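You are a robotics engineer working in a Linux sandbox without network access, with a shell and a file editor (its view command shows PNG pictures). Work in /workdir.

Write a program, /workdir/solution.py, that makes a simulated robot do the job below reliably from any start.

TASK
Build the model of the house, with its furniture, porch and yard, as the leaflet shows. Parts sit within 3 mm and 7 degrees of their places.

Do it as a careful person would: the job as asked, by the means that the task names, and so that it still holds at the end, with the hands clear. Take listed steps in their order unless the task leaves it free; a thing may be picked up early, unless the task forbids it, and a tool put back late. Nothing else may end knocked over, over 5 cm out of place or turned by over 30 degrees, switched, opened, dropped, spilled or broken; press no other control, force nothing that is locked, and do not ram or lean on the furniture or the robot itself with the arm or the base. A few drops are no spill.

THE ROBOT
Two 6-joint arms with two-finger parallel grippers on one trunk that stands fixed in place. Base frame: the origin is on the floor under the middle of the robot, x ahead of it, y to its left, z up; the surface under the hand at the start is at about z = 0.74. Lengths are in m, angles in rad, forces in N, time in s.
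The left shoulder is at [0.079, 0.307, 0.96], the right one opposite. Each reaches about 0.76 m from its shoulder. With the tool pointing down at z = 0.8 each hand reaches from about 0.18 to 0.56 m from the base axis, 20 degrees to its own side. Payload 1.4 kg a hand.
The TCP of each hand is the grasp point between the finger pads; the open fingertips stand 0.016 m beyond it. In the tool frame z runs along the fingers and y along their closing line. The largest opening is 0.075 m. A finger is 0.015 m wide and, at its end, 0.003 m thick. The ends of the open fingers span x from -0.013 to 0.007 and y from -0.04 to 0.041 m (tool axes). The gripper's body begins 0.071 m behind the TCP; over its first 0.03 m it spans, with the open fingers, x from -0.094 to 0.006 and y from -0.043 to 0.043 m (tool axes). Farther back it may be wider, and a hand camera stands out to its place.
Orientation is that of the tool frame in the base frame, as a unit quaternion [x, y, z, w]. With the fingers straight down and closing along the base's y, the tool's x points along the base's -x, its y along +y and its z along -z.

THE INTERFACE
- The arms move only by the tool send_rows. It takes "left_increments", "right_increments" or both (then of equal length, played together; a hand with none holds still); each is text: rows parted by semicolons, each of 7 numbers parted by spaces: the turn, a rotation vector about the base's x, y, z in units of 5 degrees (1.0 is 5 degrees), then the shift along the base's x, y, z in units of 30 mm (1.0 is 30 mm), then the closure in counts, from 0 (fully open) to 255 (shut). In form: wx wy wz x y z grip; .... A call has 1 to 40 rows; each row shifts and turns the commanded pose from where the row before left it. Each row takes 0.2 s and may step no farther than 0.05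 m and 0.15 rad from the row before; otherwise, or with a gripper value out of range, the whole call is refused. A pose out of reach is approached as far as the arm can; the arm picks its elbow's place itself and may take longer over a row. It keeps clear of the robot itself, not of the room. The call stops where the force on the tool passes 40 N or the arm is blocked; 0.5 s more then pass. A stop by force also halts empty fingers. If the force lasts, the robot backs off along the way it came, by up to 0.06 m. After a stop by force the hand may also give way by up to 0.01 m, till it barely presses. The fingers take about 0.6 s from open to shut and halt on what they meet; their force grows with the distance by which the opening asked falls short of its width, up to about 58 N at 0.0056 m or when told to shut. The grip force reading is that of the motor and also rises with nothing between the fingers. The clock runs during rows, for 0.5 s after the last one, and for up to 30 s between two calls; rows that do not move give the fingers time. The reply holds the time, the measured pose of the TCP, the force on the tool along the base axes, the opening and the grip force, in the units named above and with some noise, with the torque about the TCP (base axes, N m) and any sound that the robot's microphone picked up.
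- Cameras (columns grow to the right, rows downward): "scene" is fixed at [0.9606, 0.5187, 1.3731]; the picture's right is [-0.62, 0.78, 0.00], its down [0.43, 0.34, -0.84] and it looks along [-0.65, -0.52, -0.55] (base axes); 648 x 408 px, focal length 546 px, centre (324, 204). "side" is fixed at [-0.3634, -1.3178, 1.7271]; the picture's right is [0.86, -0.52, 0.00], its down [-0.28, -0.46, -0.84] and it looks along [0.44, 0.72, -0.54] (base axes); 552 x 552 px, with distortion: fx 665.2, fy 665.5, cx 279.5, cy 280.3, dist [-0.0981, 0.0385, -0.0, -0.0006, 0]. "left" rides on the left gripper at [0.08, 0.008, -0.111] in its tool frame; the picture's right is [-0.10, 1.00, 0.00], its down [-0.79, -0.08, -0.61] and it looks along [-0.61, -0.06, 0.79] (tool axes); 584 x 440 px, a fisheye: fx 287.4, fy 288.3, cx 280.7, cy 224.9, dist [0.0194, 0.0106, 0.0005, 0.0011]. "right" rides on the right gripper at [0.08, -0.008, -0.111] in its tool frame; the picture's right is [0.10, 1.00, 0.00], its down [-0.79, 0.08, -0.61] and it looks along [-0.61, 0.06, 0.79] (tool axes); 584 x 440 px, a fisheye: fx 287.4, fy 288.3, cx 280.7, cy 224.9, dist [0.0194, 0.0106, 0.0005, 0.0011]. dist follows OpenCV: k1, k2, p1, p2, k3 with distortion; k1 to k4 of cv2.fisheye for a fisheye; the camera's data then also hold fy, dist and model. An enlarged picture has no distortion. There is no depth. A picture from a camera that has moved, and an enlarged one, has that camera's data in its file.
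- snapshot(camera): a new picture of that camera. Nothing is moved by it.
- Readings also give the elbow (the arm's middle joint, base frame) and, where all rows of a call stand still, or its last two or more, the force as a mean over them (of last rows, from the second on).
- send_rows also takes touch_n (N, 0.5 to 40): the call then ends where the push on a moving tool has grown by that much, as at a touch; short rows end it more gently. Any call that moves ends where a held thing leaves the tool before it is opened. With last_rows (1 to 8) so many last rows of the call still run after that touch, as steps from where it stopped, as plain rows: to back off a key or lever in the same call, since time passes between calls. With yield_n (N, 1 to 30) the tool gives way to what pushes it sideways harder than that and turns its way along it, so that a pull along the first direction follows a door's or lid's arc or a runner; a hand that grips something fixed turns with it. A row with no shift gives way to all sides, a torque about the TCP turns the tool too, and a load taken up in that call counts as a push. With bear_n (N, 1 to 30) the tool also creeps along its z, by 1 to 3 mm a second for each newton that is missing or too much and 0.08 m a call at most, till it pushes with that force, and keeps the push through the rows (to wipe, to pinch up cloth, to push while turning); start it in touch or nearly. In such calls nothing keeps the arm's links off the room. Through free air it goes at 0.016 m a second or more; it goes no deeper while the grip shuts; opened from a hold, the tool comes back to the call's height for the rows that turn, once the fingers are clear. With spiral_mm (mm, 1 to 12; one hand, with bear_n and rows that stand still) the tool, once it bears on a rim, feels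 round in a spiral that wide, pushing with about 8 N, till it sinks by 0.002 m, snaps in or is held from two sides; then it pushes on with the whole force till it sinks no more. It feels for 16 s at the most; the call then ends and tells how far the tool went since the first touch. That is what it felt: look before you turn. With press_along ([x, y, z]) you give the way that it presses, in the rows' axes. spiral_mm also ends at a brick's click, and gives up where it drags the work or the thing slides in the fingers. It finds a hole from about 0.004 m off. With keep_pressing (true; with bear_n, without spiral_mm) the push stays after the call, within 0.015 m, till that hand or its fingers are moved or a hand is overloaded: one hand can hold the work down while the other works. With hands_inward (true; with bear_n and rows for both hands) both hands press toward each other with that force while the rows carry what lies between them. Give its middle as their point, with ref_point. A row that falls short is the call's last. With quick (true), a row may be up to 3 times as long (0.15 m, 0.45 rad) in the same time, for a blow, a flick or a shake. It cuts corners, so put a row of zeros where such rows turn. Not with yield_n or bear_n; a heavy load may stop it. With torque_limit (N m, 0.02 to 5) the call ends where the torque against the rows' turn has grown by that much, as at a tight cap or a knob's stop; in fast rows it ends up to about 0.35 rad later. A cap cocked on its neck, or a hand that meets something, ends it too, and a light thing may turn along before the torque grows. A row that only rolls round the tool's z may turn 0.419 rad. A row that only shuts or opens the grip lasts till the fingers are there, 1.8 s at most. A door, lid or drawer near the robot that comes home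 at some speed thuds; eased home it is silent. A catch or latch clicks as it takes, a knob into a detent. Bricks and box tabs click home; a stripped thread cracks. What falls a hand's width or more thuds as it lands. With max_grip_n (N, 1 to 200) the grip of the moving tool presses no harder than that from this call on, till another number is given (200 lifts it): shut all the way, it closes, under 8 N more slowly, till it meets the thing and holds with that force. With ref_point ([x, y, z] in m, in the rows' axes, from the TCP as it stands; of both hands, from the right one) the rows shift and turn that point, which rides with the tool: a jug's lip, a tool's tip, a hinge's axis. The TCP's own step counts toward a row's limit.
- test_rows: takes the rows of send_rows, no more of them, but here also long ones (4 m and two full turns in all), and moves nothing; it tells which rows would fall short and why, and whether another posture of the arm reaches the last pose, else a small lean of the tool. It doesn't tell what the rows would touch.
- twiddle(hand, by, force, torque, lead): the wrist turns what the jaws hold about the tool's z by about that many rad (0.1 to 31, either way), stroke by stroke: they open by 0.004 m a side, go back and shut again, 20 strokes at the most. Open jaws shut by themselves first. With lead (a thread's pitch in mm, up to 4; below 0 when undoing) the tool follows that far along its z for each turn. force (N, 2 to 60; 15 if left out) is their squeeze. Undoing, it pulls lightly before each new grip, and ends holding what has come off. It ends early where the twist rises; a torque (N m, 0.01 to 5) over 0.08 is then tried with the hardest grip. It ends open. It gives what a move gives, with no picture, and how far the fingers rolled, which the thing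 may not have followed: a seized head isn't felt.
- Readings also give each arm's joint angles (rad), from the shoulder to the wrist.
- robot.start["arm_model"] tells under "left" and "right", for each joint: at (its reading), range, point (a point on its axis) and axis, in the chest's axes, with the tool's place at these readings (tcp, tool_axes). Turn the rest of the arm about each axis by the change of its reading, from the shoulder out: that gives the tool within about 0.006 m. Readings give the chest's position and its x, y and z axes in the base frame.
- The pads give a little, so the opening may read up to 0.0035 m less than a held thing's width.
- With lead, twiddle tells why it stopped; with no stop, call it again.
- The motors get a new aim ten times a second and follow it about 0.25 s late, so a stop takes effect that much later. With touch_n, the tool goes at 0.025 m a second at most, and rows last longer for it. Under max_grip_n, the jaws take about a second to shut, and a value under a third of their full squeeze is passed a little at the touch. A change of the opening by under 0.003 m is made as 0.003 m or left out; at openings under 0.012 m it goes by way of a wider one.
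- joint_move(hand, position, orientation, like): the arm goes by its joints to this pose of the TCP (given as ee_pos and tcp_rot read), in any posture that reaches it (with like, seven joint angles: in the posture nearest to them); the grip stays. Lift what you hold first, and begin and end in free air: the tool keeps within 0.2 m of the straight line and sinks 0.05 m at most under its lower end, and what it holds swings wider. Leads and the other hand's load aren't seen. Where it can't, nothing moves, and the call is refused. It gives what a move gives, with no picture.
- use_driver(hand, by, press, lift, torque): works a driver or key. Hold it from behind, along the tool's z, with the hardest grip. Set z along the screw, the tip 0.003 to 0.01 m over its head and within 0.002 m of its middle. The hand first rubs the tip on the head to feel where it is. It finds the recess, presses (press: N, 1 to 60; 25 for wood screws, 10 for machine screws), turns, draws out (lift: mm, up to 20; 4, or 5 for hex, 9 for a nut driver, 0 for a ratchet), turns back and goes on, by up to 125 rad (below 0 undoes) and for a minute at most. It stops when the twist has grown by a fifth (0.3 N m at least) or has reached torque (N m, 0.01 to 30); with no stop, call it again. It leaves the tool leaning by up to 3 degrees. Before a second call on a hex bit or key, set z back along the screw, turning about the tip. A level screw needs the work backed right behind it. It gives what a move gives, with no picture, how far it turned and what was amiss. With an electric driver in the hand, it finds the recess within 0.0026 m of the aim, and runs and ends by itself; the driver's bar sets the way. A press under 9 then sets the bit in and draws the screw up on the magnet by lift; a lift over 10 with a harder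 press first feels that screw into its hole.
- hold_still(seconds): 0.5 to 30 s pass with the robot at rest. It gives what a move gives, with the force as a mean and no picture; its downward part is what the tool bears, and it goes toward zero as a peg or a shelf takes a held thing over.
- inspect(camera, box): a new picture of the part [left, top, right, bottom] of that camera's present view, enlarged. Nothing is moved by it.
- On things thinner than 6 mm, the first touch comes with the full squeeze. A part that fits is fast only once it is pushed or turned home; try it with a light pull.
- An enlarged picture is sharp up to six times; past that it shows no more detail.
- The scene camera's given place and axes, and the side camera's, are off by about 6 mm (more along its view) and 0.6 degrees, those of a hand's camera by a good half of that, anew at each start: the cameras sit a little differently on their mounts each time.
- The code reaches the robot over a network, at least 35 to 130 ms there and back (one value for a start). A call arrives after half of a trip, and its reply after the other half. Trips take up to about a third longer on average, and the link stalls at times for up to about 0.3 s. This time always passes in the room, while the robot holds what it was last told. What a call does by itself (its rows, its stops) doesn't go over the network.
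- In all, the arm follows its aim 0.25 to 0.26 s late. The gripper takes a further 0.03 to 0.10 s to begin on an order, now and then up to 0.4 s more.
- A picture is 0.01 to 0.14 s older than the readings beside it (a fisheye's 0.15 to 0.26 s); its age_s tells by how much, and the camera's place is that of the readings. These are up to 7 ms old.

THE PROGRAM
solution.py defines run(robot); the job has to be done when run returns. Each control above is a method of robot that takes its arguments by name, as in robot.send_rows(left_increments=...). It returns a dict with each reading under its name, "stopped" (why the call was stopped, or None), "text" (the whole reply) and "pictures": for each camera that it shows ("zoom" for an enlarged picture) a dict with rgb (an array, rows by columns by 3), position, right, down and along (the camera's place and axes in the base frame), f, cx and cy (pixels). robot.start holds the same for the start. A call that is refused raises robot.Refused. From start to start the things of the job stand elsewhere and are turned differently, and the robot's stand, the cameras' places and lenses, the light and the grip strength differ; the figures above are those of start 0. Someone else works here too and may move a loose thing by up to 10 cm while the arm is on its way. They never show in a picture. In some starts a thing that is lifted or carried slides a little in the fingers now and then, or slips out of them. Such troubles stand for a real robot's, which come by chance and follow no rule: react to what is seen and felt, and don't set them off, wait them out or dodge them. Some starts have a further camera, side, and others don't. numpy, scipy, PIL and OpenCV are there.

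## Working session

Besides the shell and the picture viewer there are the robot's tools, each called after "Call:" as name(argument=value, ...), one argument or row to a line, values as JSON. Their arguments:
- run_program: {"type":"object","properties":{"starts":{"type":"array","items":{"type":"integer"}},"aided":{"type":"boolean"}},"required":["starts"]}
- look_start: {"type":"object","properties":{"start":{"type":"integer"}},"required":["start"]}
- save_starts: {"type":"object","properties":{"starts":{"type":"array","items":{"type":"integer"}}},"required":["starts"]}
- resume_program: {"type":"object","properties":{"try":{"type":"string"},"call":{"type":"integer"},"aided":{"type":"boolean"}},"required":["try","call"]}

Start 0 reads:
t: 0.0
left_ee_pos: [0.2968, 0.4022, 0.9723]
left_tcp_rot: [0.0, 1.0, 0.008, -0.005]
left_ft_force: [0.3, 0.3, 0.1]
left_wrist_torque: [-0.01, 0.01, 0.02]
left_opening: 0.075
left_grip_force: 0.1
left_joint angles: [-0.339, 0.105, 0.0, 1.747, 1.293, 1.59, -0.339]
left_elbow: [0.1049, 0.3162, 1.223]
right_ee_pos: [0.3121, -0.2387, 0.974]
right_tcp_rot: [0.001, 1.0, -0.004, -0.007]
right_ft_force: [-0.5, 0.6, 0.3]
right_wrist_torque: [-0.01, -0.01, 0.03]
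right_opening: 0.075
right_grip_force: 0.0
right_joint angles: [0.206, 0.129, 0.0, 1.714, 1.314, 1.576, 0.209]
right_elbow: [0.1129, -0.2889, 1.2219]
chest position: [-0.0001, -0.0, 0.96]
chest axes: [[1.0, -0.0004, 0.0], [0.0004, 1.0, 0.0], [0.0, 0.0, 1.0]]
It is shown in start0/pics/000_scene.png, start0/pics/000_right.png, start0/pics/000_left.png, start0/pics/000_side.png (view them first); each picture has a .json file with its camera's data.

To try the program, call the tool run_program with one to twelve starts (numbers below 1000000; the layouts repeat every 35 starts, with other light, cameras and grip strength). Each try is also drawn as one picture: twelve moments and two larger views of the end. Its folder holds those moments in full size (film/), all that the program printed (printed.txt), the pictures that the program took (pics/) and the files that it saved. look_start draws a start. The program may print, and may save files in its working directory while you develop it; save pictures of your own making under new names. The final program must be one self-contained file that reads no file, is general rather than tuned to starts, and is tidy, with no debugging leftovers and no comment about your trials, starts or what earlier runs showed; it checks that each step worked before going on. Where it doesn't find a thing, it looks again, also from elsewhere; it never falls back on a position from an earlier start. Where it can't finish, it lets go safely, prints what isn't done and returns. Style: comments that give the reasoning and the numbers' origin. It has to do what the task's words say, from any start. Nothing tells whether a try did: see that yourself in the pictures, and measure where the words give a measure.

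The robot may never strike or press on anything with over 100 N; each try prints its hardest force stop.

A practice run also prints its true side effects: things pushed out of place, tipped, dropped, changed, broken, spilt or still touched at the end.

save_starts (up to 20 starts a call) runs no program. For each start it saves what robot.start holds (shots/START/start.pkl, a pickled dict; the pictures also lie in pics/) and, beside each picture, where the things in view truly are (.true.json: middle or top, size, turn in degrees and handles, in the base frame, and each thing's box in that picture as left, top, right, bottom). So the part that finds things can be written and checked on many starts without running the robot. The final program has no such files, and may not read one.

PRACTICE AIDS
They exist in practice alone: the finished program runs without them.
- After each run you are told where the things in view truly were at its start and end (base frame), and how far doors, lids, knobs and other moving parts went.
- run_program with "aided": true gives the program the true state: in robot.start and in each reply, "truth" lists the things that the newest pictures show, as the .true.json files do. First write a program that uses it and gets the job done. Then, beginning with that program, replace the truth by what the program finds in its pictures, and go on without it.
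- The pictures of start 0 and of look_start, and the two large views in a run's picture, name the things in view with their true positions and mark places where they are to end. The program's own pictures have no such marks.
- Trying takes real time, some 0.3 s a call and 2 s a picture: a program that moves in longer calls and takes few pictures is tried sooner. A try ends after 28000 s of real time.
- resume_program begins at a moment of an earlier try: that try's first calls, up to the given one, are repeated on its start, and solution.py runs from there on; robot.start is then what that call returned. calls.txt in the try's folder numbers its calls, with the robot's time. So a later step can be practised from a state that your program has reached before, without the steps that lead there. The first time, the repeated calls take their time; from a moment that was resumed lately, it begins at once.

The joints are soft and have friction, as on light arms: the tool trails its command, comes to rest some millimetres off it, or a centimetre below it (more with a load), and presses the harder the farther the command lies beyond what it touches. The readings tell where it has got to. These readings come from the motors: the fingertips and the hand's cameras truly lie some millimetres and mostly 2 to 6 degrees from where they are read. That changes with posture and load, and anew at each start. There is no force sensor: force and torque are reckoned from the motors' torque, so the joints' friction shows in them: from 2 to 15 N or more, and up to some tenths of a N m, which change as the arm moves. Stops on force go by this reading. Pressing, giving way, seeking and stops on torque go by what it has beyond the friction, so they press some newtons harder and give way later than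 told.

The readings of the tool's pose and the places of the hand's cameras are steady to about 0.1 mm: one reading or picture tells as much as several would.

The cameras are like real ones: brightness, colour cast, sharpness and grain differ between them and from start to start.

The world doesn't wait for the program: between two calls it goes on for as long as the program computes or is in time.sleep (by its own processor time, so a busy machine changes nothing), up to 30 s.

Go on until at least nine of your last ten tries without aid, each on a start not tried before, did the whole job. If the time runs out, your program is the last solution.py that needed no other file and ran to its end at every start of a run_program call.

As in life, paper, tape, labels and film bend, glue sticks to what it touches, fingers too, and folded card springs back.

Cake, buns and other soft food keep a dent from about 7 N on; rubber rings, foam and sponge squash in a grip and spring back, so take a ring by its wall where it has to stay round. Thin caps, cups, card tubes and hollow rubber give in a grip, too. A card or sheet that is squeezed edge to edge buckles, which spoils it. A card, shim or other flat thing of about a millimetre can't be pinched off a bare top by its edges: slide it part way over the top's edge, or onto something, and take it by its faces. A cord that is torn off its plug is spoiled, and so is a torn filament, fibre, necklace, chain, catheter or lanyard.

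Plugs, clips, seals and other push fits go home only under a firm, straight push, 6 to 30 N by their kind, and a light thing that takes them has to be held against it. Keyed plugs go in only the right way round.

```bash
cd /workdir; ls -laR . | head -50; cat start0/pics/*.json; nproc; free -g; python3 -c "import sys, numpy, scipy, cv2; print(sys.version, numpy.__version__, scipy.__version__, cv2.__version__)"; pip list 2>/dev/null
```

```text
.:
total 16
drwxr-xr-x  4 agent agent 4096 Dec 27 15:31 .
drwxr-xr-x 22 root  root  4096 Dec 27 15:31 ..
drwxr-xr-x  2 agent agent 4096 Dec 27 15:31 pics
drwxr-xr-x  3 agent agent 4096 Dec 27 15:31 start0

./pics:
total 8
drwxr-xr-x 2 agent agent 4096 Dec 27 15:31 .
drwxr-xr-x 4 agent agent 4096 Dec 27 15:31 ..

./start0:
total 12
drwxr-xr-x 3 agent agent 4096 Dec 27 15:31 .
drwxr-xr-x 4 agent agent 4096 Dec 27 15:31 ..
drwxr-xr-x 2 agent agent 4096 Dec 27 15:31 pics

./start0/pics:
total 1692
drwxr-xr-x 2 agent agent   4096 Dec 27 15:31 .
drwxr-xr-x 3 agent agent   4096 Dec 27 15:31 ..
-rw-r--r-- 1 agent agent    273 Jan  1  1970 000_left.json
-rw-r--r-- 1 agent agent 412874 Jan  1  1970 000_left.png
-rw-r--r-- 1 agent agent    275 Jan  1  1970 000_right.json
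-rw-r--r-- 1 agent agent 452138 Jan  1  1970 000_right.png
-rw-r--r-- 1 agent agent    198 Jan  1  1970 000_scene.json
-rw-r--r-- 1 agent agent 390234 Jan  1  1970 000_scene.png
-rw-r--r-- 1 agent agent    276 Jan  1  1970 000_side.json
-rw-r--r-- 1 agent agent 445867 Jan  1  1970 000_side.png
{"position": [0.2172, 0.4088, 1.0839], "right": [0.0987, 0.995, 0.0151], "down": [0.7934, -0.0879, 0.6024], "along": [0.6006, -0.0475, -0.7981], "f": 287.4, "cx": 280.7, "cy": 224.9, "fy": 288.3, "dist": [0.0194, 0.0106, 0.0005, 0.0011], "model": "fisheye", "age_s": 0.213}{"position": [0.2328, -0.2459, 1.0855], "right": [-0.0939, 0.9955, -0.0061], "down": [0.7963, 0.0789, 0.5997], "along": [0.5976, 0.0514, -0.8001], "f": 287.4, "cx": 280.7, "cy": 224.9, "fy": 288.3, "dist": [0.0194, 0.0106, 0.0005, 0.0011], "model": "fisheye", "age_s": 0.216}{"position": [0.9606, 0.5187, 1.3731], "right": [-0.6235, 0.7818, 0.0], "down": [0.4274, 0.3408, -0.8374], "along": [-0.6547, -0.5221, -0.5466], "f": 545.7, "cx": 324.0, "cy": 204.0, "age_s": 0.041}{"position": [-0.3634, -1.3178, 1.7271], "right": [0.8557, -0.5174, 0.0], "down": [-0.278, -0.4598, -0.8434], "along": [0.4364, 0.7217, -0.5374], "f": 665.2, "cx": 279.5, "cy": 280.3, "fy": 665.5, "dist": [-0.0981, 0.0385, -0.0, -0.0006, 0], "model": "radial", "age_s": 0.023}2
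               total        used        free      shared  buff/cache   available
Mem:               3           0           3           0           0           3
Swap:              0           0           0
3.13.15 (main, Aug  5 2026, 12:25:43) [GCC 15.3.0] 2.3.5 1.16.1 4.12.0
```

View /workdir/start0/pics/000_scene.png

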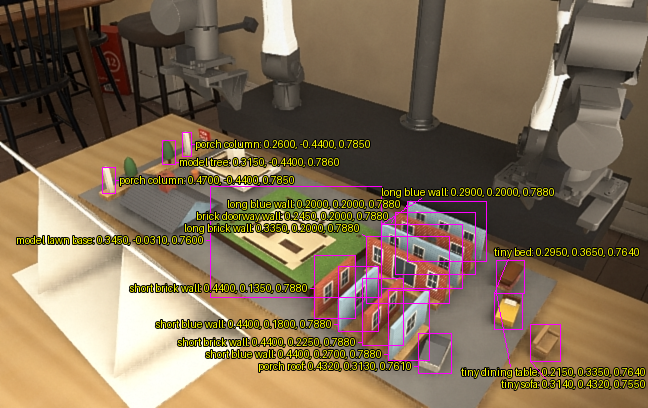

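View /workdir/start0/pics/000_right.png

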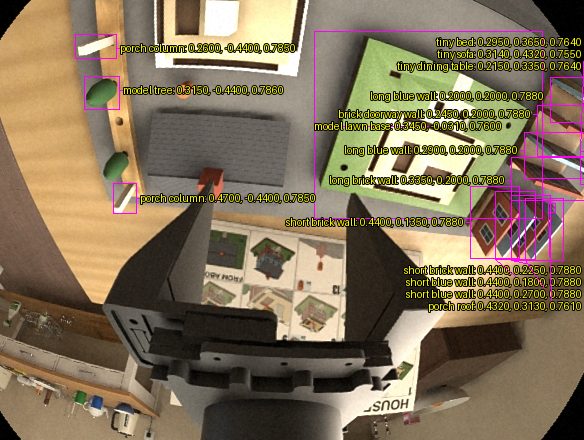

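View /workdir/start0/pics/000_left.png

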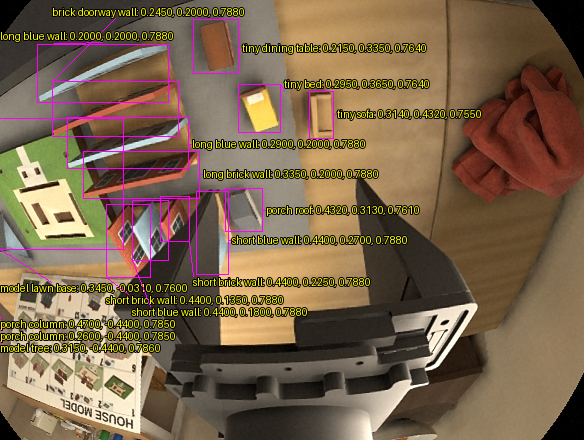

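View /workdir/start0/pics/000_side.png

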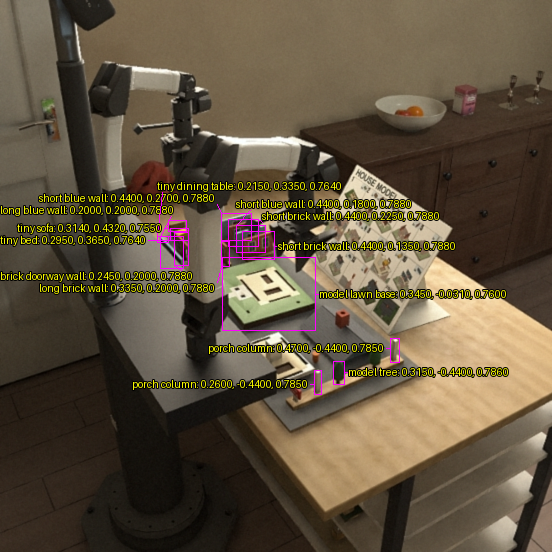

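Call:
save_starts(
  starts=[0,1,2,3,4,5,6,7,8,9,10,11,12,13,14,15,16,17,18,19],
)

```text
shots/0: start.pkl, pics/000_scene.true.json, pics/000_right.true.json, pics/000_left.true.json, pics/000_side.true.json
shots/1: start.pkl, pics/000_scene.true.json, pics/000_right.true.json, pics/000_left.true.json, pics/000_side.true.json
shots/2: start.pkl, pics/000_scene.true.json, pics/000_right.true.json, pics/000_left.true.json, pics/000_side.true.json
shots/3: start.pkl, pics/000_scene.true.json, pics/000_right.true.json, pics/000_left.true.json, pics/000_side.true.json
shots/4: start.pkl, pics/000_scene.true.json, pics/000_right.true.json, pics/000_left.true.json, pics/000_side.true.json
shots/5: start.pkl, pics/000_scene.true.json, pics/000_right.true.json, pics/000_left.true.json, pics/000_side.true.json
shots/6: start.pkl, pics/000_scene.true.json, pics/000_right.true.json, pics/000_left.true.json, pics/000_side.true.json
shots/7: start.pkl, pics/000_scene.true.json, pics/000_right.true.json, pics/000_left.true.json, pics/000_side.true.json
shots/8: start.pkl, pics/000_scene.true.json, pics/000_right.true.json, pics/000_left.true.json, pics/000_side.true.json
shots/9: start.pkl, pics/000_scene.true.json, pics/000_right.true.json, pics/000_left.true.json, pics/000_side.true.json
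shots/10: start.pkl, pics/000_scene.true.json, pics/000_right.true.json, pics/000_left.true.json, pics/000_side.true.json
shots/11: start.pkl, pics/000_scene.true.json, pics/000_right.true.json, pics/000_left.true.json, pics/000_side.true.json
shots/12: start.pkl, pics/000_scene.true.json, pics/000_right.true.json, pics/000_left.true.json, pics/000_side.true.json
shots/13: start.pkl, pics/000_scene.true.json, pics/000_right.true.json, pics/000_left.true.json, pics/000_side.true.json
shots/14: start.pkl, pics/000_scene.true.json, pics/000_right.true.json, pics/000_left.true.json, pics/000_side.true.json
shots/15: start.pkl, pics/000_scene.true.json, pics/000_right.true.json, pics/000_left.true.json, pics/000_side.true.json
shots/16: start.pkl, pics/000_scene.true.json, pics/000_right.true.json, pics/000_left.true.json, pics/000_side.true.json
shots/17: start.pkl, pics/000_scene.true.json, pics/000_right.true.json, pics/000_left.true.json, pics/000_side.true.json
shots/18: start.pkl, pics/000_scene.true.json, pics/000_right.true.json, pics/000_left.true.json, pics/000_side.true.json
shots/19: start.pkl, pics/000_scene.true.json, pics/000_right.true.json, pics/000_left.true.json, pics/000_side.true.json
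```

```bash
cd /workdir; ls -la shots/0 shots/0/pics; python3 -c "
import json
for c in ['scene']:
    d=json.load(open(f'shots/0/pics/000_{c}.true.json'))
    print(type(d))
    for x in (d if isinstance(d,list) else d.items()): print(x)
import pickle
s=pickle.load(open('shots/0/start.pkl','rb'))
for k,v in s.items():
    if k=='pictures': print(k,{c:list(p.keys()) for c,p in v.items()})
    else: print(k,v)
"
```

```text
shots/0:
total 3192
drwxr-xr-x  3 agent agent    4096 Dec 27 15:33 .
drwxr-xr-x 22 agent agent    4096 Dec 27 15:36 ..
drwxr-xr-x  2 agent agent    4096 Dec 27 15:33 pics
-rw-r--r--  1 agent agent 3254385 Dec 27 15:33 start.pkl

shots/0/pics:
total 1676
drwxr-xr-x 2 agent agent   4096 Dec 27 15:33 .
drwxr-xr-x 3 agent agent   4096 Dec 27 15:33 ..
-rw-r--r-- 1 agent agent    273 Jan  1  1970 000_left.json
-rw-r--r-- 1 agent agent 399645 Jan  1  1970 000_left.png
-rw-r--r-- 1 agent agent   2771 Jan  1  1970 000_left.true.json
-rw-r--r-- 1 agent agent    275 Jan  1  1970 000_right.json
-rw-r--r-- 1 agent agent 445406 Jan  1  1970 000_right.png
-rw-r--r-- 1 agent agent   2775 Jan  1  1970 000_right.true.json
-rw-r--r-- 1 agent agent    198 Jan  1  1970 000_scene.json
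-rw-r--r-- 1 agent agent 379613 Jan  1  1970 000_scene.png
-rw-r--r-- 1 agent agent   2782 Jan  1  1970 000_scene.true.json
-rw-r--r-- 1 agent agent    276 Jan  1  1970 000_side.json
-rw-r--r-- 1 agent agent 443148 Jan  1  1970 000_side.png
-rw-r--r-- 1 agent agent   2724 Jan  1  1970 000_side.true.json
<class 'dict'>
('time_s', 0.0)
('things', [{'name': 'model lawn base', 'centre': [0.345, -0.031, 0.76], 'size': [0.26, 0.2, 0.022], 'yaw': -94.0, 'tilt': 0, 'foot_top_z': [0.749, 0.771], 'box': [210, 186, 381, 297]}, {'name': 'brick doorway wall', 'centre': [0.245, 0.2, 0.788], 'size': [0.15, 0.006, 0.07], 'yaw': -90.0, 'tilt': 0, 'foot_top_z': [0.753, 0.823], 'box': [395, 212, 475, 274]}, {'name': 'long brick wall', 'centre': [0.335, 0.2, 0.788], 'size': [0.15, 0.006, 0.07], 'yaw': -90.0, 'tilt': 0, 'foot_top_z': [0.753, 0.823], 'box': [366, 236, 449, 303]}, {'name': 'short brick wall', 'centre': [0.44, 0.135, 0.788], 'size': [0.096, 0.006, 0.07], 'yaw': 0.0, 'tilt': 0, 'foot_top_z': [0.753, 0.823], 'box': [314, 255, 355, 318]}, {'name': 'short brick wall', 'centre': [0.44, 0.225, 0.788], 'size': [0.096, 0.006, 0.07], 'yaw': 0.0, 'tilt': 0, 'foot_top_z': [0.753, 0.823], 'box': [362, 278, 403, 345]}, {'name': 'long blue wall', 'centre': [0.2, 0.2, 0.788], 'size': [0.15, 0.006, 0.07], 'yaw': -90.0, 'tilt': 0, 'foot_top_z': [0.753, 0.823], 'box': [407, 201, 486, 261]}, {'name': 'long blue wall', 'centre': [0.29, 0.2, 0.788], 'size': [0.15, 0.006, 0.07], 'yaw': -90.0, 'tilt': 0, 'foot_top_z': [0.753, 0.823], 'box': [381, 224, 462, 288]}, {'name': 'short blue wall', 'centre': [0.44, 0.18, 0.788], 'size': [0.096, 0.006, 0.07], 'yaw': 0.0, 'tilt': 0, 'foot_top_z': [0.753, 0.823], 'box': [338, 266, 378, 331]}, {'name': 'short blue wall', 'centre': [0.44, 0.27, 0.788], 'size': [0.096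, 0.006, 0.07], 'yaw': 0.0, 'tilt': 0, 'foot_top_z': [0.753, 0.823], 'box': [388, 290, 429, 360]}, {'name': 'tiny dining table', 'centre': [0.215, 0.335, 0.764], 'size': [0.026, 0.05, 0.03], 'yaw': -90.0, 'tilt': 0, 'foot_top_z': [0.749, 0.778], 'box': [496, 260, 524, 293]}, {'name': 'tiny sofa', 'centre': [0.314, 0.432, 0.755], 'size': [0.05, 0.024, 0.03], 'yaw': 177.0, 'tilt': 0, 'foot_top_z': [0.74, 0.769], 'box': [530, 324, 560, 361]}, {'name': 'tiny bed', 'centre': [0.295, 0.365, 0.764], 'size': [0.028, 0.049, 0.03], 'yaw': 99.0, 'tilt': 0, 'foot_top_z': [0.749, 0.778], 'box': [494, 293, 522, 329]}, {'name': 'porch column', 'centre': [0.47, -0.44, 0.785], 'size': [0.01, 0.01, 0.064], 'yaw': -90.0, 'tilt': 0, 'foot_top_z': [0.753, 0.817], 'box': [102, 167, 115, 193]}, {'name': 'porch column', 'centre': [0.26, -0.44, 0.785], 'size': [0.01, 0.01, 0.064], 'yaw': -90.0, 'tilt': 0, 'foot_top_z': [0.753, 0.817], 'box': [182, 132, 191, 156]}, {'name': 'porch roof', 'centre': [0.432, 0.313, 0.761], 'size': [0.058, 0.03, 0.025], 'yaw': -170.0, 'tilt': 0, 'foot_top_z': [0.749, 0.774], 'box': [418, 333, 451, 373]}, {'name': 'model tree', 'centre': [0.315, -0.44, 0.786], 'size': [0.026, 0.026, 0.066], 'yaw': -90.0, 'tilt': 0, 'foot_top_z': [0.753, 0.819], 'box': [162, 140, 175, 164]}])
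stopped None
text t: 0.0
left_ee_pos: [0.2968, 0.4022, 0.9723]
left_tcp_rot: [0.0, 1.0, 0.008, -0.005]
left_ft_force: [0.3, 0.3, 0.1]
left_wrist_torque: [-0.01, 0.01, 0.02]
left_opening: 0.075
left_grip_force: 0.1
left_joint angles: [-0.339, 0.105, 0.0, 1.747, 1.293, 1.59, -0.339]
left_elbow: [0.1049, 0.3162, 1.223]
right_ee_pos: [0.3121, -0.2387, 0.974]
right_tcp_rot: [0.001, 1.0, -0.004, -0.007]
right_ft_force: [-0.5, 0.6, 0.3]
right_wrist_torque: [-0.01, -0.01, 0.03]
right_opening: 0.075
right_grip_force: 0.0
right_joint angles: [0.206, 0.129, 0.0, 1.714, 1.314, 1.576, 0.209]
right_elbow: [0.1129, -0.2889, 1.2219]
chest position: [-0.0001, -0.0, 0.96]
chest axes: [[1.0, -0.0004, 0.0], [0.0004, 1.0, 0.0], [0.0, 0.0, 1.0]]
t 0.0
left_ee_pos [0.2968, 0.4022, 0.9723]
left_tcp_rot [0.0, 1.0, 0.008, -0.005]
left_ft_force [0.3, 0.3, 0.1]
left_wrist_torque [-0.01, 0.01, 0.02]
left_opening 0.075
left_grip_force 0.1
left_joint angles [-0.339, 0.105, 0.0, 1.747, 1.293, 1.59, -0.339]
left_elbow [0.1049, 0.3162, 1.223]
right_ee_pos [0.3121, -0.2387, 0.974]
right_tcp_rot [0.001, 1.0, -0.004, -0.007]
right_ft_force [-0.5, 0.6, 0.3]
right_wrist_torque [-0.01, -0.01, 0.03]
right_opening 0.075
right_grip_force 0.0
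right_joint angles [0.206, 0.129, 0.0, 1.714, 1.314, 1.576, 0.209]
right_elbow [0.1129, -0.2889, 1.2219]
chest position [-0.0001, -0.0, 0.96]
chest axes [[1.0, -0.0004, 0.0], [0.0004, 1.0, 0.0], [0.0, 0.0, 1.0]]
pictures {'scene': ['position', 'right', 'down', 'along', 'f', 'cx', 'cy', 'age_s', 'rgb'], 'right': ['position', 'right', 'down', 'along', 'f', 'cx', 'cy', 'fy', 'dist', 'model', 'age_s', 'rgb'], 'left': ['position', 'right', 'down', 'along', 'f', 'cx', 'cy', 'fy', 'dist', 'model', 'age_s', 'rgb'], 'side': ['position', 'right', 'down', 'along', 'f', 'cx', 'cy', 'fy', 'dist', 'model', 'age_s', 'rgb']}
arm_model {'left': {'at': [-0.33929, 0.10524, 0.0, 1.74707, 1.29399, 1.58965, -0.33877], 'range': [[-2.58309, 3.01942], [-1.53589, 2.05949], [0.0, 0.0], [0.03491, 3.05433], [-1.53589, 1.53589], [0.03491, 3.10669], [-2.05949, 2.05949]], 'point': [[0.06, 0.3, -0.0409], [0.0789, 0.3066, 0.0], [0.0789, 0.3066, 0.0], [0.105, 0.3159, 0.2625], [0.3427, 0.3997, 0.2521], [0.3796, 0.4128, 0.1779], [0.342, 0.4002, 0.1428]], 'axis': [[0.0, 0.0, -1.0], [-0.3328, 0.943, 0.0], [0.0, 0.0, 0.0], [-0.3328, 0.943, 0.0], [-0.3328, 0.943, 0.0], [0.943, 0.3327, -0.0046], [0.0106, -0.0162, 0.9998]], 'slides': [False, False, False, False, False, False, False], 'tcp': [0.2966, 0.4023, 0.0123], 'tool_axes': [[-0.9999, -0.0004, 0.0106], [-0.0003, 0.9999, 0.0162], [-0.0106, 0.0162, -0.9998]]}, 'right': {'at': [0.20665, 0.12985, 0.0, 1.71339, 1.31423, 1.57551, 0.20857], 'range': [[-2.58309, 3.01942], [-1.53589, 2.05949], [0.0, 0.0], [0.03491, 3.05433], [-1.53589, 1.53589], [0.03491, 3.10669], [-2.05949, 2.05949]], 'point': [[0.06, -0.3, -0.0409], [0.0796, -0.2959, 0.0], [0.0796, -0.2959, 0.0], [0.113, -0.2889, 0.2618], [0.3598, -0.2371, 0.2536], [0.3973, -0.2293, 0.179], [0.3581, -0.2377, 0.1443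]], 'axis': [[0.0, 0.0, 1.0], [-0.2052, 0.9787, 0.0], [0.0, 0.0, 0.0], [-0.2052, 0.9787, 0.0], [-0.2052, 0.9787, 0.0], [-0.9786, -0.2052, 0.0159], [-0.0146, -0.008, -0.9999]], 'slides': [False, False, False, False, False, False, False], 'tcp': [0.3122, -0.2386, 0.014], 'tool_axes': [[-0.9999, 0.002, 0.0146], [0.0019, 1.0, -0.008], [-0.0146, -0.008, -0.9999]]}}
```

```bash
cd /workdir; python3 -c "
import json,os,pickle
for s in range(20):
    print('--',s, os.listdir(f'shots/{s}/pics').__len__())
    th={}
    for c in ['scene','left','right','side']:
        p=f'shots/{s}/pics/000_{c}.true.json'
        if os.path.exists(p):
            for x in json.load(open(p))['things']:
                th[(x['name'],tuple(x['centre']))]=x
    if s<4:
      for k,x in sorted(th.items()): print(x['name'],x['centre'],x['size'],x['yaw'],x['tilt'],x['foot_top_z'], {k:v for k,v in x.items() if k not in ('name','centre','size','yaw','tilt','foot_top_z','box')})
    else: print(sorted(set(k[0] for k in th)))
" | cut -c1-400
```

```text
-- 0 12
brick doorway wall [0.245, 0.2, 0.788] [0.15, 0.006, 0.07] -90.0 0 [0.753, 0.823] {}
long blue wall [0.2, 0.2, 0.788] [0.15, 0.006, 0.07] -90.0 0 [0.753, 0.823] {}
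long blue wall [0.29, 0.2, 0.788] [0.15, 0.006, 0.07] -90.0 0 [0.753, 0.823] {}
long brick wall [0.335, 0.2, 0.788] [0.15, 0.006, 0.07] -90.0 0 [0.753, 0.823] {}
model lawn base [0.345, -0.031, 0.76] [0.26, 0.2, 0.022] -94.0 0 [0.749, 0.771] {}
model tree [0.315, -0.44, 0.786] [0.026, 0.026, 0.066] -90.0 0 [0.753, 0.819] {}
porch column [0.26, -0.44, 0.785] [0.01, 0.01, 0.064] -90.0 0 [0.753, 0.817] {}
porch column [0.47, -0.44, 0.785] [0.01, 0.01, 0.064] -90.0 0 [0.753, 0.817] {}
porch roof [0.432, 0.313, 0.761] [0.058, 0.03, 0.025] -170.0 0 [0.749, 0.774] {}
short blue wall [0.44, 0.18, 0.788] [0.096, 0.006, 0.07] 0.0 0 [0.753, 0.823] {}
short blue wall [0.44, 0.27, 0.788] [0.096, 0.006, 0.07] 0.0 0 [0.753, 0.823] {}
short brick wall [0.44, 0.135, 0.788] [0.096, 0.006, 0.07] 0.0 0 [0.753, 0.823] {}
short brick wall [0.44, 0.225, 0.788] [0.096, 0.006, 0.07] 0.0 0 [0.753, 0.823] {}
tiny bed [0.295, 0.365, 0.764] [0.028, 0.049, 0.03] 99.0 0 [0.749, 0.778] {}
tiny dining table [0.215, 0.335, 0.764] [0.026, 0.05, 0.03] -90.0 0 [0.749, 0.778] {}
tiny sofa [0.314, 0.432, 0.755] [0.05, 0.024, 0.03] 177.0 0 [0.74, 0.769] {}
-- 1 12
brick doorway wall [0.245, 0.2, 0.788] [0.15, 0.006, 0.07] -90.0 0 [0.753, 0.823] {}
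long blue wall [0.2, 0.2, 0.788] [0.15, 0.006, 0.07] -90.0 0 [0.753, 0.823] {}
long blue wall [0.29, 0.2, 0.788] [0.15, 0.006, 0.07] -90.0 0 [0.753, 0.823] {}
long brick wall [0.335, 0.2, 0.788] [0.15, 0.006, 0.07] -90.0 0 [0.753, 0.823] {}
model lawn base [0.345, -0.05, 0.76] [0.26, 0.2, 0.022] -90.0 0 [0.749, 0.771] {}
model tree [0.369, -0.461, 0.782] [0.026, 0.026, 0.066] -140.0 0 [0.749, 0.815] {}
porch column [0.26, -0.44, 0.785] [0.01, 0.01, 0.064] -90.0 0 [0.753, 0.817] {}
porch column [0.47, -0.44, 0.785] [0.01, 0.01, 0.064] -90.0 0 [0.753, 0.817] {}
porch roof [0.511, 0.358, 0.761] [0.058, 0.03, 0.025] -127.0 0 [0.749, 0.774] {}
short blue wall [0.44, 0.18, 0.788] [0.096, 0.006, 0.07] 0.0 0 [0.753, 0.823] {}
short blue wall [0.44, 0.27, 0.788] [0.096, 0.006, 0.07] 0.0 0 [0.753, 0.823] {}
short brick wall [0.44, 0.135, 0.788] [0.096, 0.006, 0.07] 0.0 0 [0.753, 0.823] {}
short brick wall [0.44, 0.225, 0.788] [0.096, 0.006, 0.07] 0.0 0 [0.753, 0.823] {}
tiny bed [0.409, 0.365, 0.764] [0.028, 0.049, 0.03] 16.0 0 [0.749, 0.778] {}
tiny dining table [0.239, 0.363, 0.764] [0.026, 0.05, 0.03] -140.0 0 [0.749, 0.778] {}
tiny sofa [0.326, 0.317, 0.764] [0.05, 0.024, 0.03] -44.0 0 [0.749, 0.778] {}
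-- 2 12
brick doorway wall [0.245, 0.2, 0.788] [0.15, 0.006, 0.07] -90.0 0 [0.753, 0.823] {}
long blue wall [0.2, 0.2, 0.788] [0.15, 0.006, 0.07] -90.0 0 [0.753, 0.823] {}
long blue wall [0.29, 0.2, 0.788] [0.15, 0.006, 0.07] -90.0 0 [0.753, 0.823] {}
long brick wall [0.335, 0.2, 0.788] [0.15, 0.006, 0.07] -90.0 0 [0.753, 0.823] {}
model lawn base [0.315, -0.026, 0.76] [0.26, 0.2, 0.022] 89.0 0 [0.749, 0.771] {}
model tree [0.315, -0.44, 0.786] [0.026, 0.026, 0.066] -90.0 0 [0.753, 0.819] {}
porch column [0.26, -0.44, 0.785] [0.01, 0.01, 0.064] -90.0 0 [0.753, 0.817] {}
porch column [0.47, -0.44, 0.785] [0.01, 0.01, 0.064] -90.0 0 [0.753, 0.817] {}
porch roof [0.507, 0.326, 0.761] [0.058, 0.03, 0.025] 28.0 0 [0.749, 0.774] {}
short blue wall [0.44, 0.18, 0.788] [0.096, 0.006, 0.07] 0.0 0 [0.753, 0.823] {}
short blue wall [0.44, 0.27, 0.788] [0.096, 0.006, 0.07] 0.0 0 [0.753, 0.823] {}
short brick wall [0.44, 0.135, 0.788] [0.096, 0.006, 0.07] 0.0 0 [0.753, 0.823] {}
short brick wall [0.44, 0.225, 0.788] [0.096, 0.006, 0.07] 0.0 0 [0.753, 0.823] {}
tiny bed [0.407, 0.44, 0.755] [0.028, 0.049, 0.03] 161.0 0 [0.74, 0.769] {}
tiny dining table [0.245, 0.427, 0.753] [0.026, 0.05, 0.03] 68.0 86 [0.738, 0.767] {}
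tiny sofa [0.316, 0.378, 0.764] [0.05, 0.024, 0.03] -40.0 0 [0.749, 0.778] {}
-- 3 12
brick doorway wall [0.245, 0.2, 0.788] [0.15, 0.006, 0.07] -90.0 0 [0.753, 0.823] {}
long blue wall [0.2, 0.2, 0.788] [0.15, 0.006, 0.07] -90.0 0 [0.753, 0.823] {}
long blue wall [0.29, 0.2, 0.788] [0.15, 0.006, 0.07] -90.0 0 [0.753, 0.823] {}
long brick wall [0.335, 0.2, 0.788] [0.15, 0.006, 0.07] -90.0 0 [0.753, 0.823] {}
model lawn base [0.345, -0.05, 0.76] [0.26, 0.2, 0.022] -90.0 0 [0.749, 0.771] {}
model tree [0.315, -0.44, 0.786] [0.026, 0.026, 0.066] -90.0 0 [0.753, 0.819] {}
porch column [0.26, -0.44, 0.785] [0.01, 0.01, 0.064] -90.0 0 [0.753, 0.817] {}
porch column [0.47, -0.44, 0.785] [0.01, 0.01, 0.064] -90.0 0 [0.753, 0.817] {}
porch roof [0.468, 0.437, 0.752] [0.058, 0.03, 0.025] -98.0 0 [0.74, 0.765] {}
short blue wall [0.44, 0.18, 0.788] [0.096, 0.006, 0.07] 0.0 0 [0.753, 0.823] {}
short blue wall [0.44, 0.27, 0.788] [0.096, 0.006, 0.07] 0.0 0 [0.753, 0.823] {}
short brick wall [0.44, 0.135, 0.788] [0.096, 0.006, 0.07] 0.0 0 [0.753, 0.823] {}
short brick wall [0.44, 0.225, 0.788] [0.096, 0.006, 0.07] 0.0 0 [0.753, 0.823] {}
tiny bed [0.367, 0.406, 0.762] [0.028, 0.049, 0.03] 18.0 24 [0.738, 0.787] {}
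tiny dining table [0.215, 0.335, 0.764] [0.026, 0.05, 0.03] -90.0 0 [0.749, 0.778] {}
tiny sofa [0.532, 0.362, 0.76] [0.05, 0.024, 0.03] 135.0 14 [0.739, 0.781] {}
-- 4 12
['brick doorway wall', 'long blue wall', 'long brick wall', 'model lawn base', 'model tree', 'porch column', 'porch roof', 'short blue wall', 'short brick wall', 'tiny bed', 'tiny dining table', 'tiny sofa']
-- 5 12
['brick doorway wall', 'long blue wall', 'long brick wall', 'model lawn base', 'model tree', 'porch column', 'porch roof', 'short blue wall', 'short brick wall', 'tiny bed', 'tiny dining table', 'tiny sofa']
-- 6 12
['brick doorway wall', 'long blue wall', 'long brick wall', 'model lawn base', 'model tree', 'porch column', 'porch roof', 'short blue wall', 'short brick wall', 'tiny bed', 'tiny dining table', 'tiny sofa']
-- 7 12
['brick doorway wall', 'long blue wall', 'long brick wall', 'model lawn base', 'model tree', 'porch column', 'porch roof', 'short blue wall', 'short brick wall', 'tiny bed', 'tiny dining table', 'tiny sofa']
-- 8 12
['brick doorway wall', 'long blue wall', 'long brick wall', 'model lawn base', 'model tree', 'porch column', 'porch roof', 'short blue wall', 'short brick wall', 'tiny bed', 'tiny dining table', 'tiny sofa']
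-- 9 12
['brick doorway wall', 'long blue wall', 'long brick wall', 'model lawn base', 'model tree', 'porch column', 'porch roof', 'short blue wall', 'short brick wall', 'tiny bed', 'tiny dining table', 'tiny sofa']
-- 10 12
['brick doorway wall', 'long blue wall', 'long brick wall', 'model lawn base', 'model tree', 'porch column', 'porch roof', 'short blue wall', 'short brick wall', 'tiny bed', 'tiny dining table', 'tiny sofa']
-- 11 12
['brick doorway wall', 'long blue wall', 'long brick wall', 'model lawn base', 'model tree', 'porch column', 'porch roof', 'short blue wall', 'short brick wall', 'tiny bed', 'tiny dining table', 'tiny sofa']
-- 12 12
['brick doorway wall', 'long blue wall', 'long brick wall', 'model lawn base', 'model tree', 'porch column', 'porch roof', 'short blue wall', 'short brick wall', 'tiny bed', 'tiny dining table', 'tiny sofa']
-- 13 12
['brick doorway wall', 'long blue wall', 'long brick wall', 'model lawn base', 'model tree', 'porch column', 'porch roof', 'short blue wall', 'short brick wall', 'tiny bed', 'tiny dining table', 'tiny sofa']
-- 14 12
['brick doorway wall', 'long blue wall', 'long brick wall', 'model lawn base', 'model tree', 'porch column', 'porch roof', 'short blue wall', 'short brick wall', 'tiny bed', 'tiny dining table', 'tiny sofa']
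-- 15 12
['brick doorway wall', 'long blue wall', 'long brick wall', 'model lawn base', 'model tree', 'porch column', 'porch roof', 'short blue wall', 'short brick wall', 'tiny bed', 'tiny dining table', 'tiny sofa']
-- 16 12
['brick doorway wall', 'long blue wall', 'long brick wall', 'model lawn base', 'model tree', 'porch column', 'porch roof', 'short blue wall', 'short brick wall', 'tiny bed', 'tiny dining table', 'tiny sofa']
-- 17 12
['brick doorway wall', 'long blue wall', 'long brick wall', 'model lawn base', 'model tree', 'porch column', 'porch roof', 'short blue wall', 'short brick wall', 'tiny bed', 'tiny dining table', 'tiny sofa']
-- 18 12
['brick doorway wall', 'long blue wall', 'long brick wall', 'model lawn base', 'model tree', 'porch column', 'porch roof', 'short blue wall', 'short brick wall', 'tiny bed', 'tiny dining table', 'tiny sofa']
-- 19 12
['brick doorway wall', 'long blue wall', 'long brick wall', 'model lawn base', 'model tree', 'porch column', 'porch roof', 'short blue wall', 'short brick wall', 'tiny bed', 'tiny dining table', 'tiny sofa']
```

```bash
cd /workdir; mkdir -p v; python3 -c "
from PIL import Image
ims=[Image.open(f'shots/{s}/pics/000_scene.png').convert('RGB') for s in range(12)]
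W,H=648,408
o=Image.new('RGB',(W*3,H*4))
for i,im in enumerate(ims): o.paste(im.resize((W,H)),((i%3)*W,(i//3)*H))
o.save('v/a.png'); print([im.size for im in ims])
"
```

```text
[(648, 408), (648, 408), (648, 408), (648, 408), (648, 408), (648, 408), (648, 408), (648, 408), (648, 408), (648, 408), (648, 408), (648, 408)]
```

View /workdir/v/a.png

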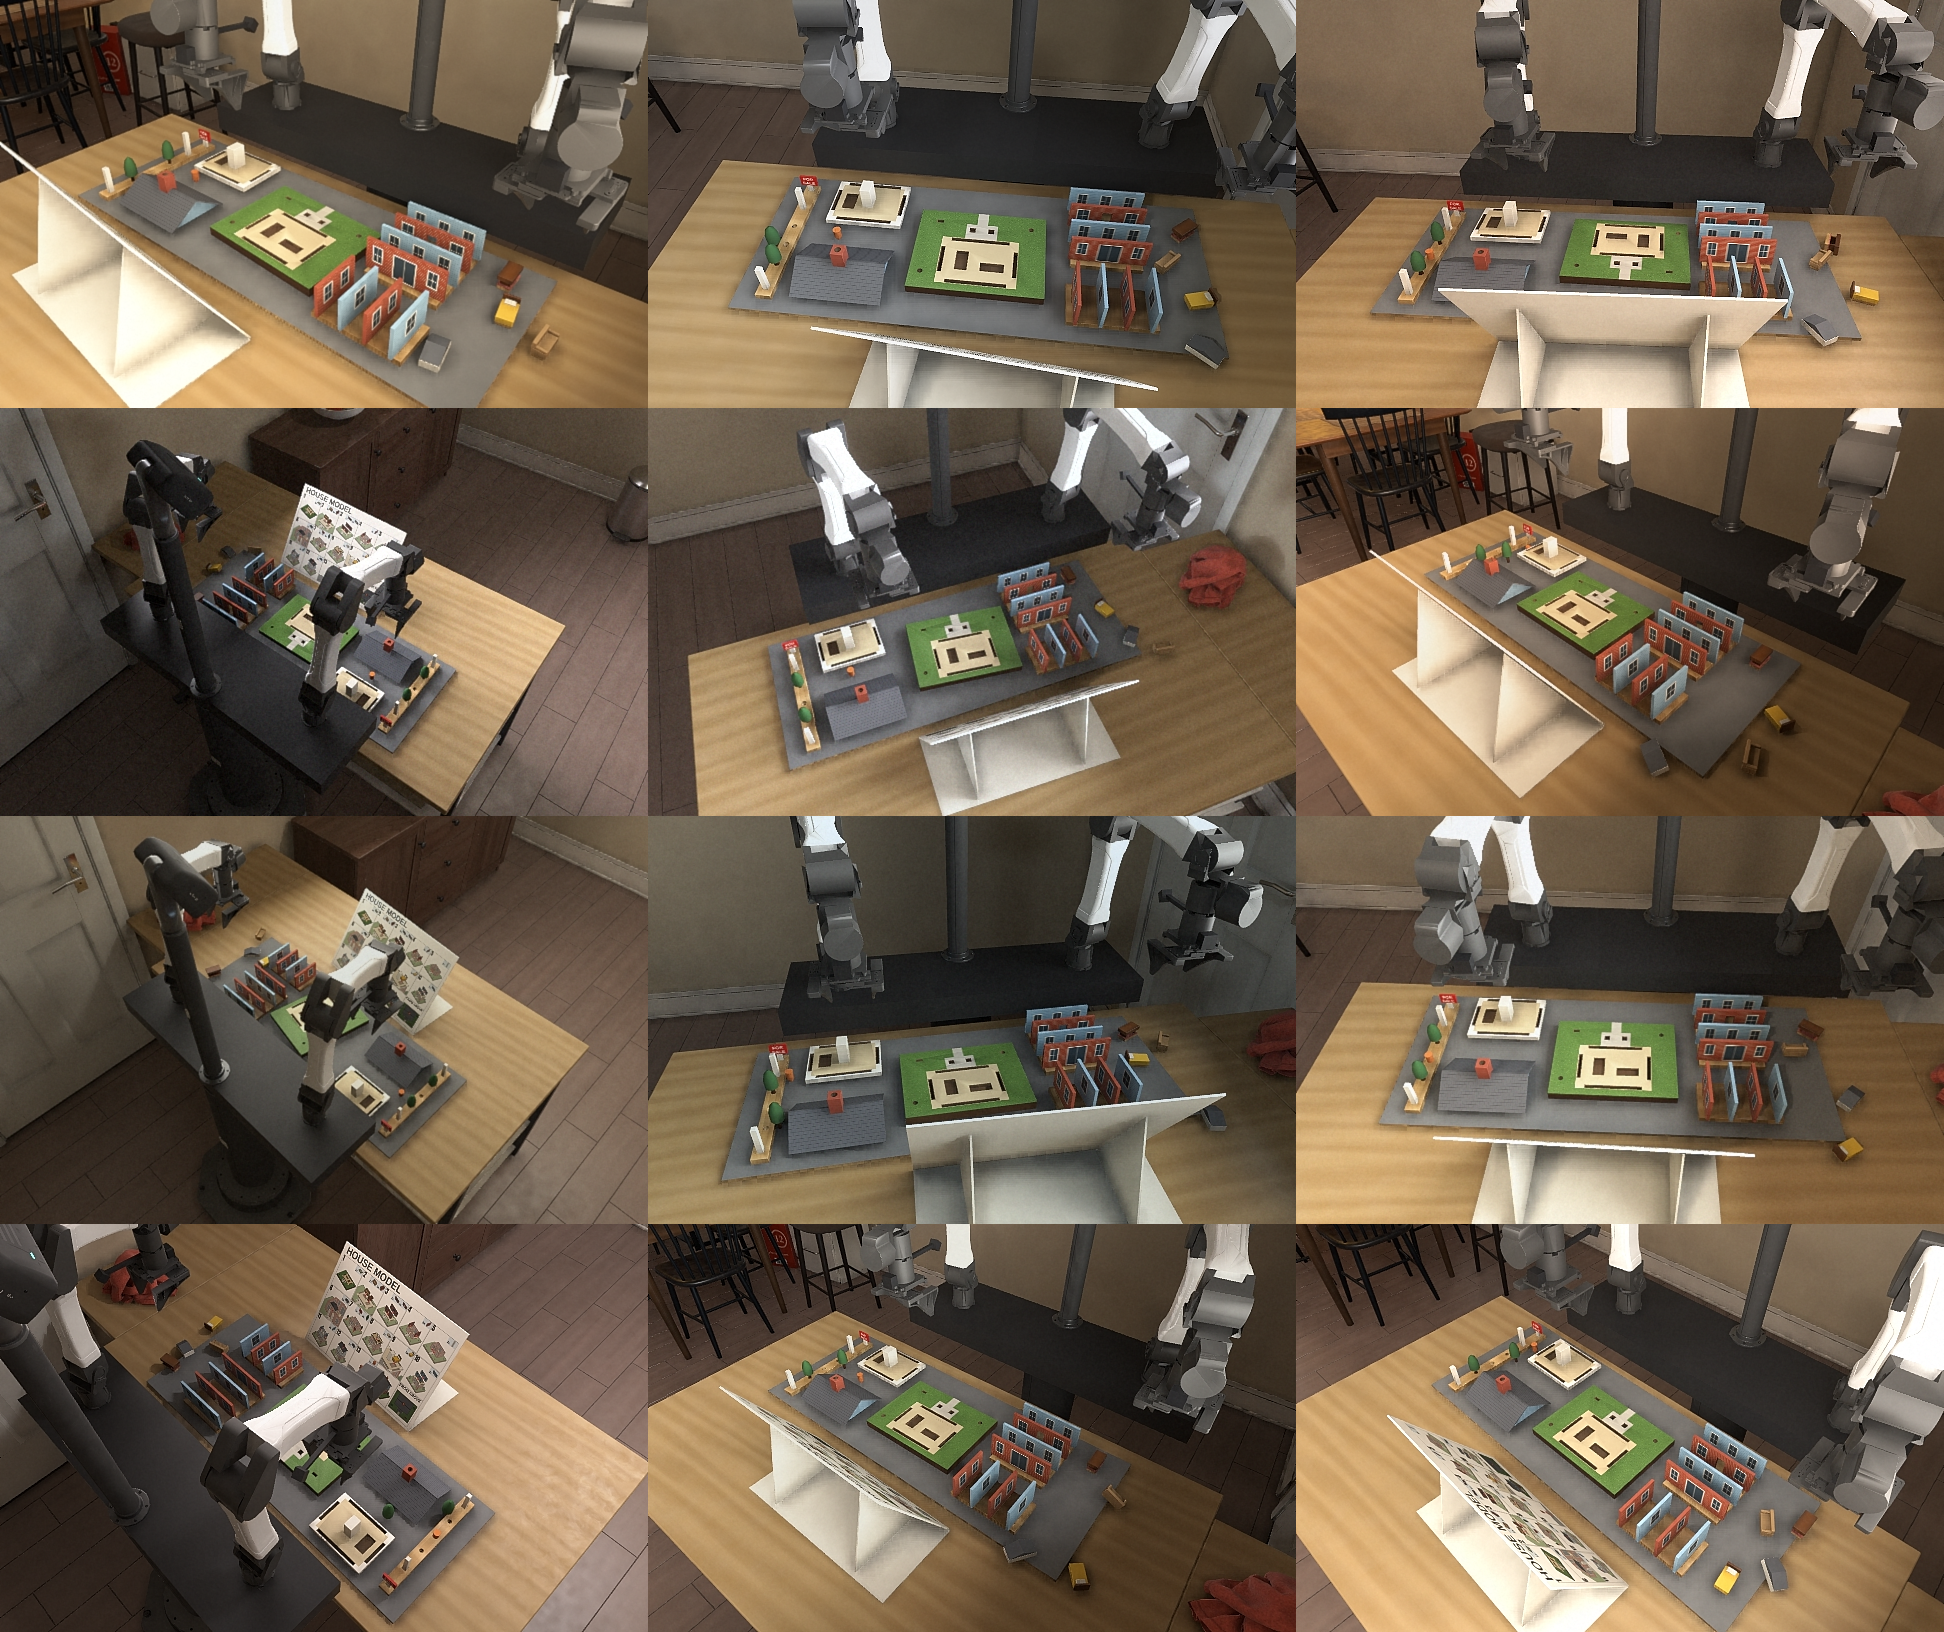

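Call:
save_starts(
  starts=[20,21,22,23,24,25,26,27,28,29,30,31,32,33,34],
)

```text
shots/20: start.pkl, pics/000_scene.true.json, pics/000_right.true.json, pics/000_left.true.json, pics/000_side.true.json
shots/21: start.pkl, pics/000_scene.true.json, pics/000_right.true.json, pics/000_left.true.json, pics/000_side.true.json
shots/22: start.pkl, pics/000_scene.true.json, pics/000_right.true.json, pics/000_left.true.json, pics/000_side.true.json
shots/23: start.pkl, pics/000_scene.true.json, pics/000_right.true.json, pics/000_left.true.json, pics/000_side.true.json
shots/24: start.pkl, pics/000_scene.true.json, pics/000_right.true.json, pics/000_left.true.json, pics/000_side.true.json
shots/25: start.pkl, pics/000_scene.true.json, pics/000_right.true.json, pics/000_left.true.json, pics/000_side.true.json
shots/26: start.pkl, pics/000_scene.true.json, pics/000_right.true.json, pics/000_left.true.json, pics/000_side.true.json
shots/27: start.pkl, pics/000_scene.true.json, pics/000_right.true.json, pics/000_left.true.json, pics/000_side.true.json
shots/28: start.pkl, pics/000_scene.true.json, pics/000_right.true.json, pics/000_left.true.json, pics/000_side.true.json
shots/29: start.pkl, pics/000_scene.true.json, pics/000_right.true.json, pics/000_left.true.json, pics/000_side.true.json
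shots/30: start.pkl, pics/000_scene.true.json, pics/000_right.true.json, pics/000_left.true.json, pics/000_side.true.json
shots/31: start.pkl, pics/000_scene.true.json, pics/000_right.true.json, pics/000_left.true.json, pics/000_side.true.json
shots/32: start.pkl, pics/000_scene.true.json, pics/000_right.true.json, pics/000_left.true.json, pics/000_side.true.json
shots/33: start.pkl, pics/000_scene.true.json, pics/000_right.true.json, pics/000_left.true.json, pics/000_side.true.json
shots/34: start.pkl, pics/000_scene.true.json, pics/000_right.true.json, pics/000_left.true.json, pics/000_side.true.json
```

```bash
cd /workdir; cat > solution.py <<'EOF'
import numpy as np, pickle
def run(robot):
    print(robot.start.get('truth'))
    print([k for k in dir(robot) if not k.startswith('_')])
    r=robot.inspect(camera='scene', box=[335,15,500,205])
    print(r['text']); print({k:v for k,v in r['pictures']['zoom'].items() if k!='rgb'}, r['pictures']['zoom']['rgb'].shape)
    r=robot.inspect(camera='scene', box=[335,15,420,100])
    print({k:v for k,v in r['pictures']['zoom'].items() if k!='rgb'}, r['pictures']['zoom']['rgb'].shape)
    r=robot.send_rows(right_increments="0 0 0 0 0 0.3 0")
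    print(r['text']); print(r.keys()); print(r['pictures'].keys())
    r=robot.snapshot(camera='right')
    print(r['text']); print(r.keys()); print(r['pictures'].keys())
EOF
```

```text
(no output)
```

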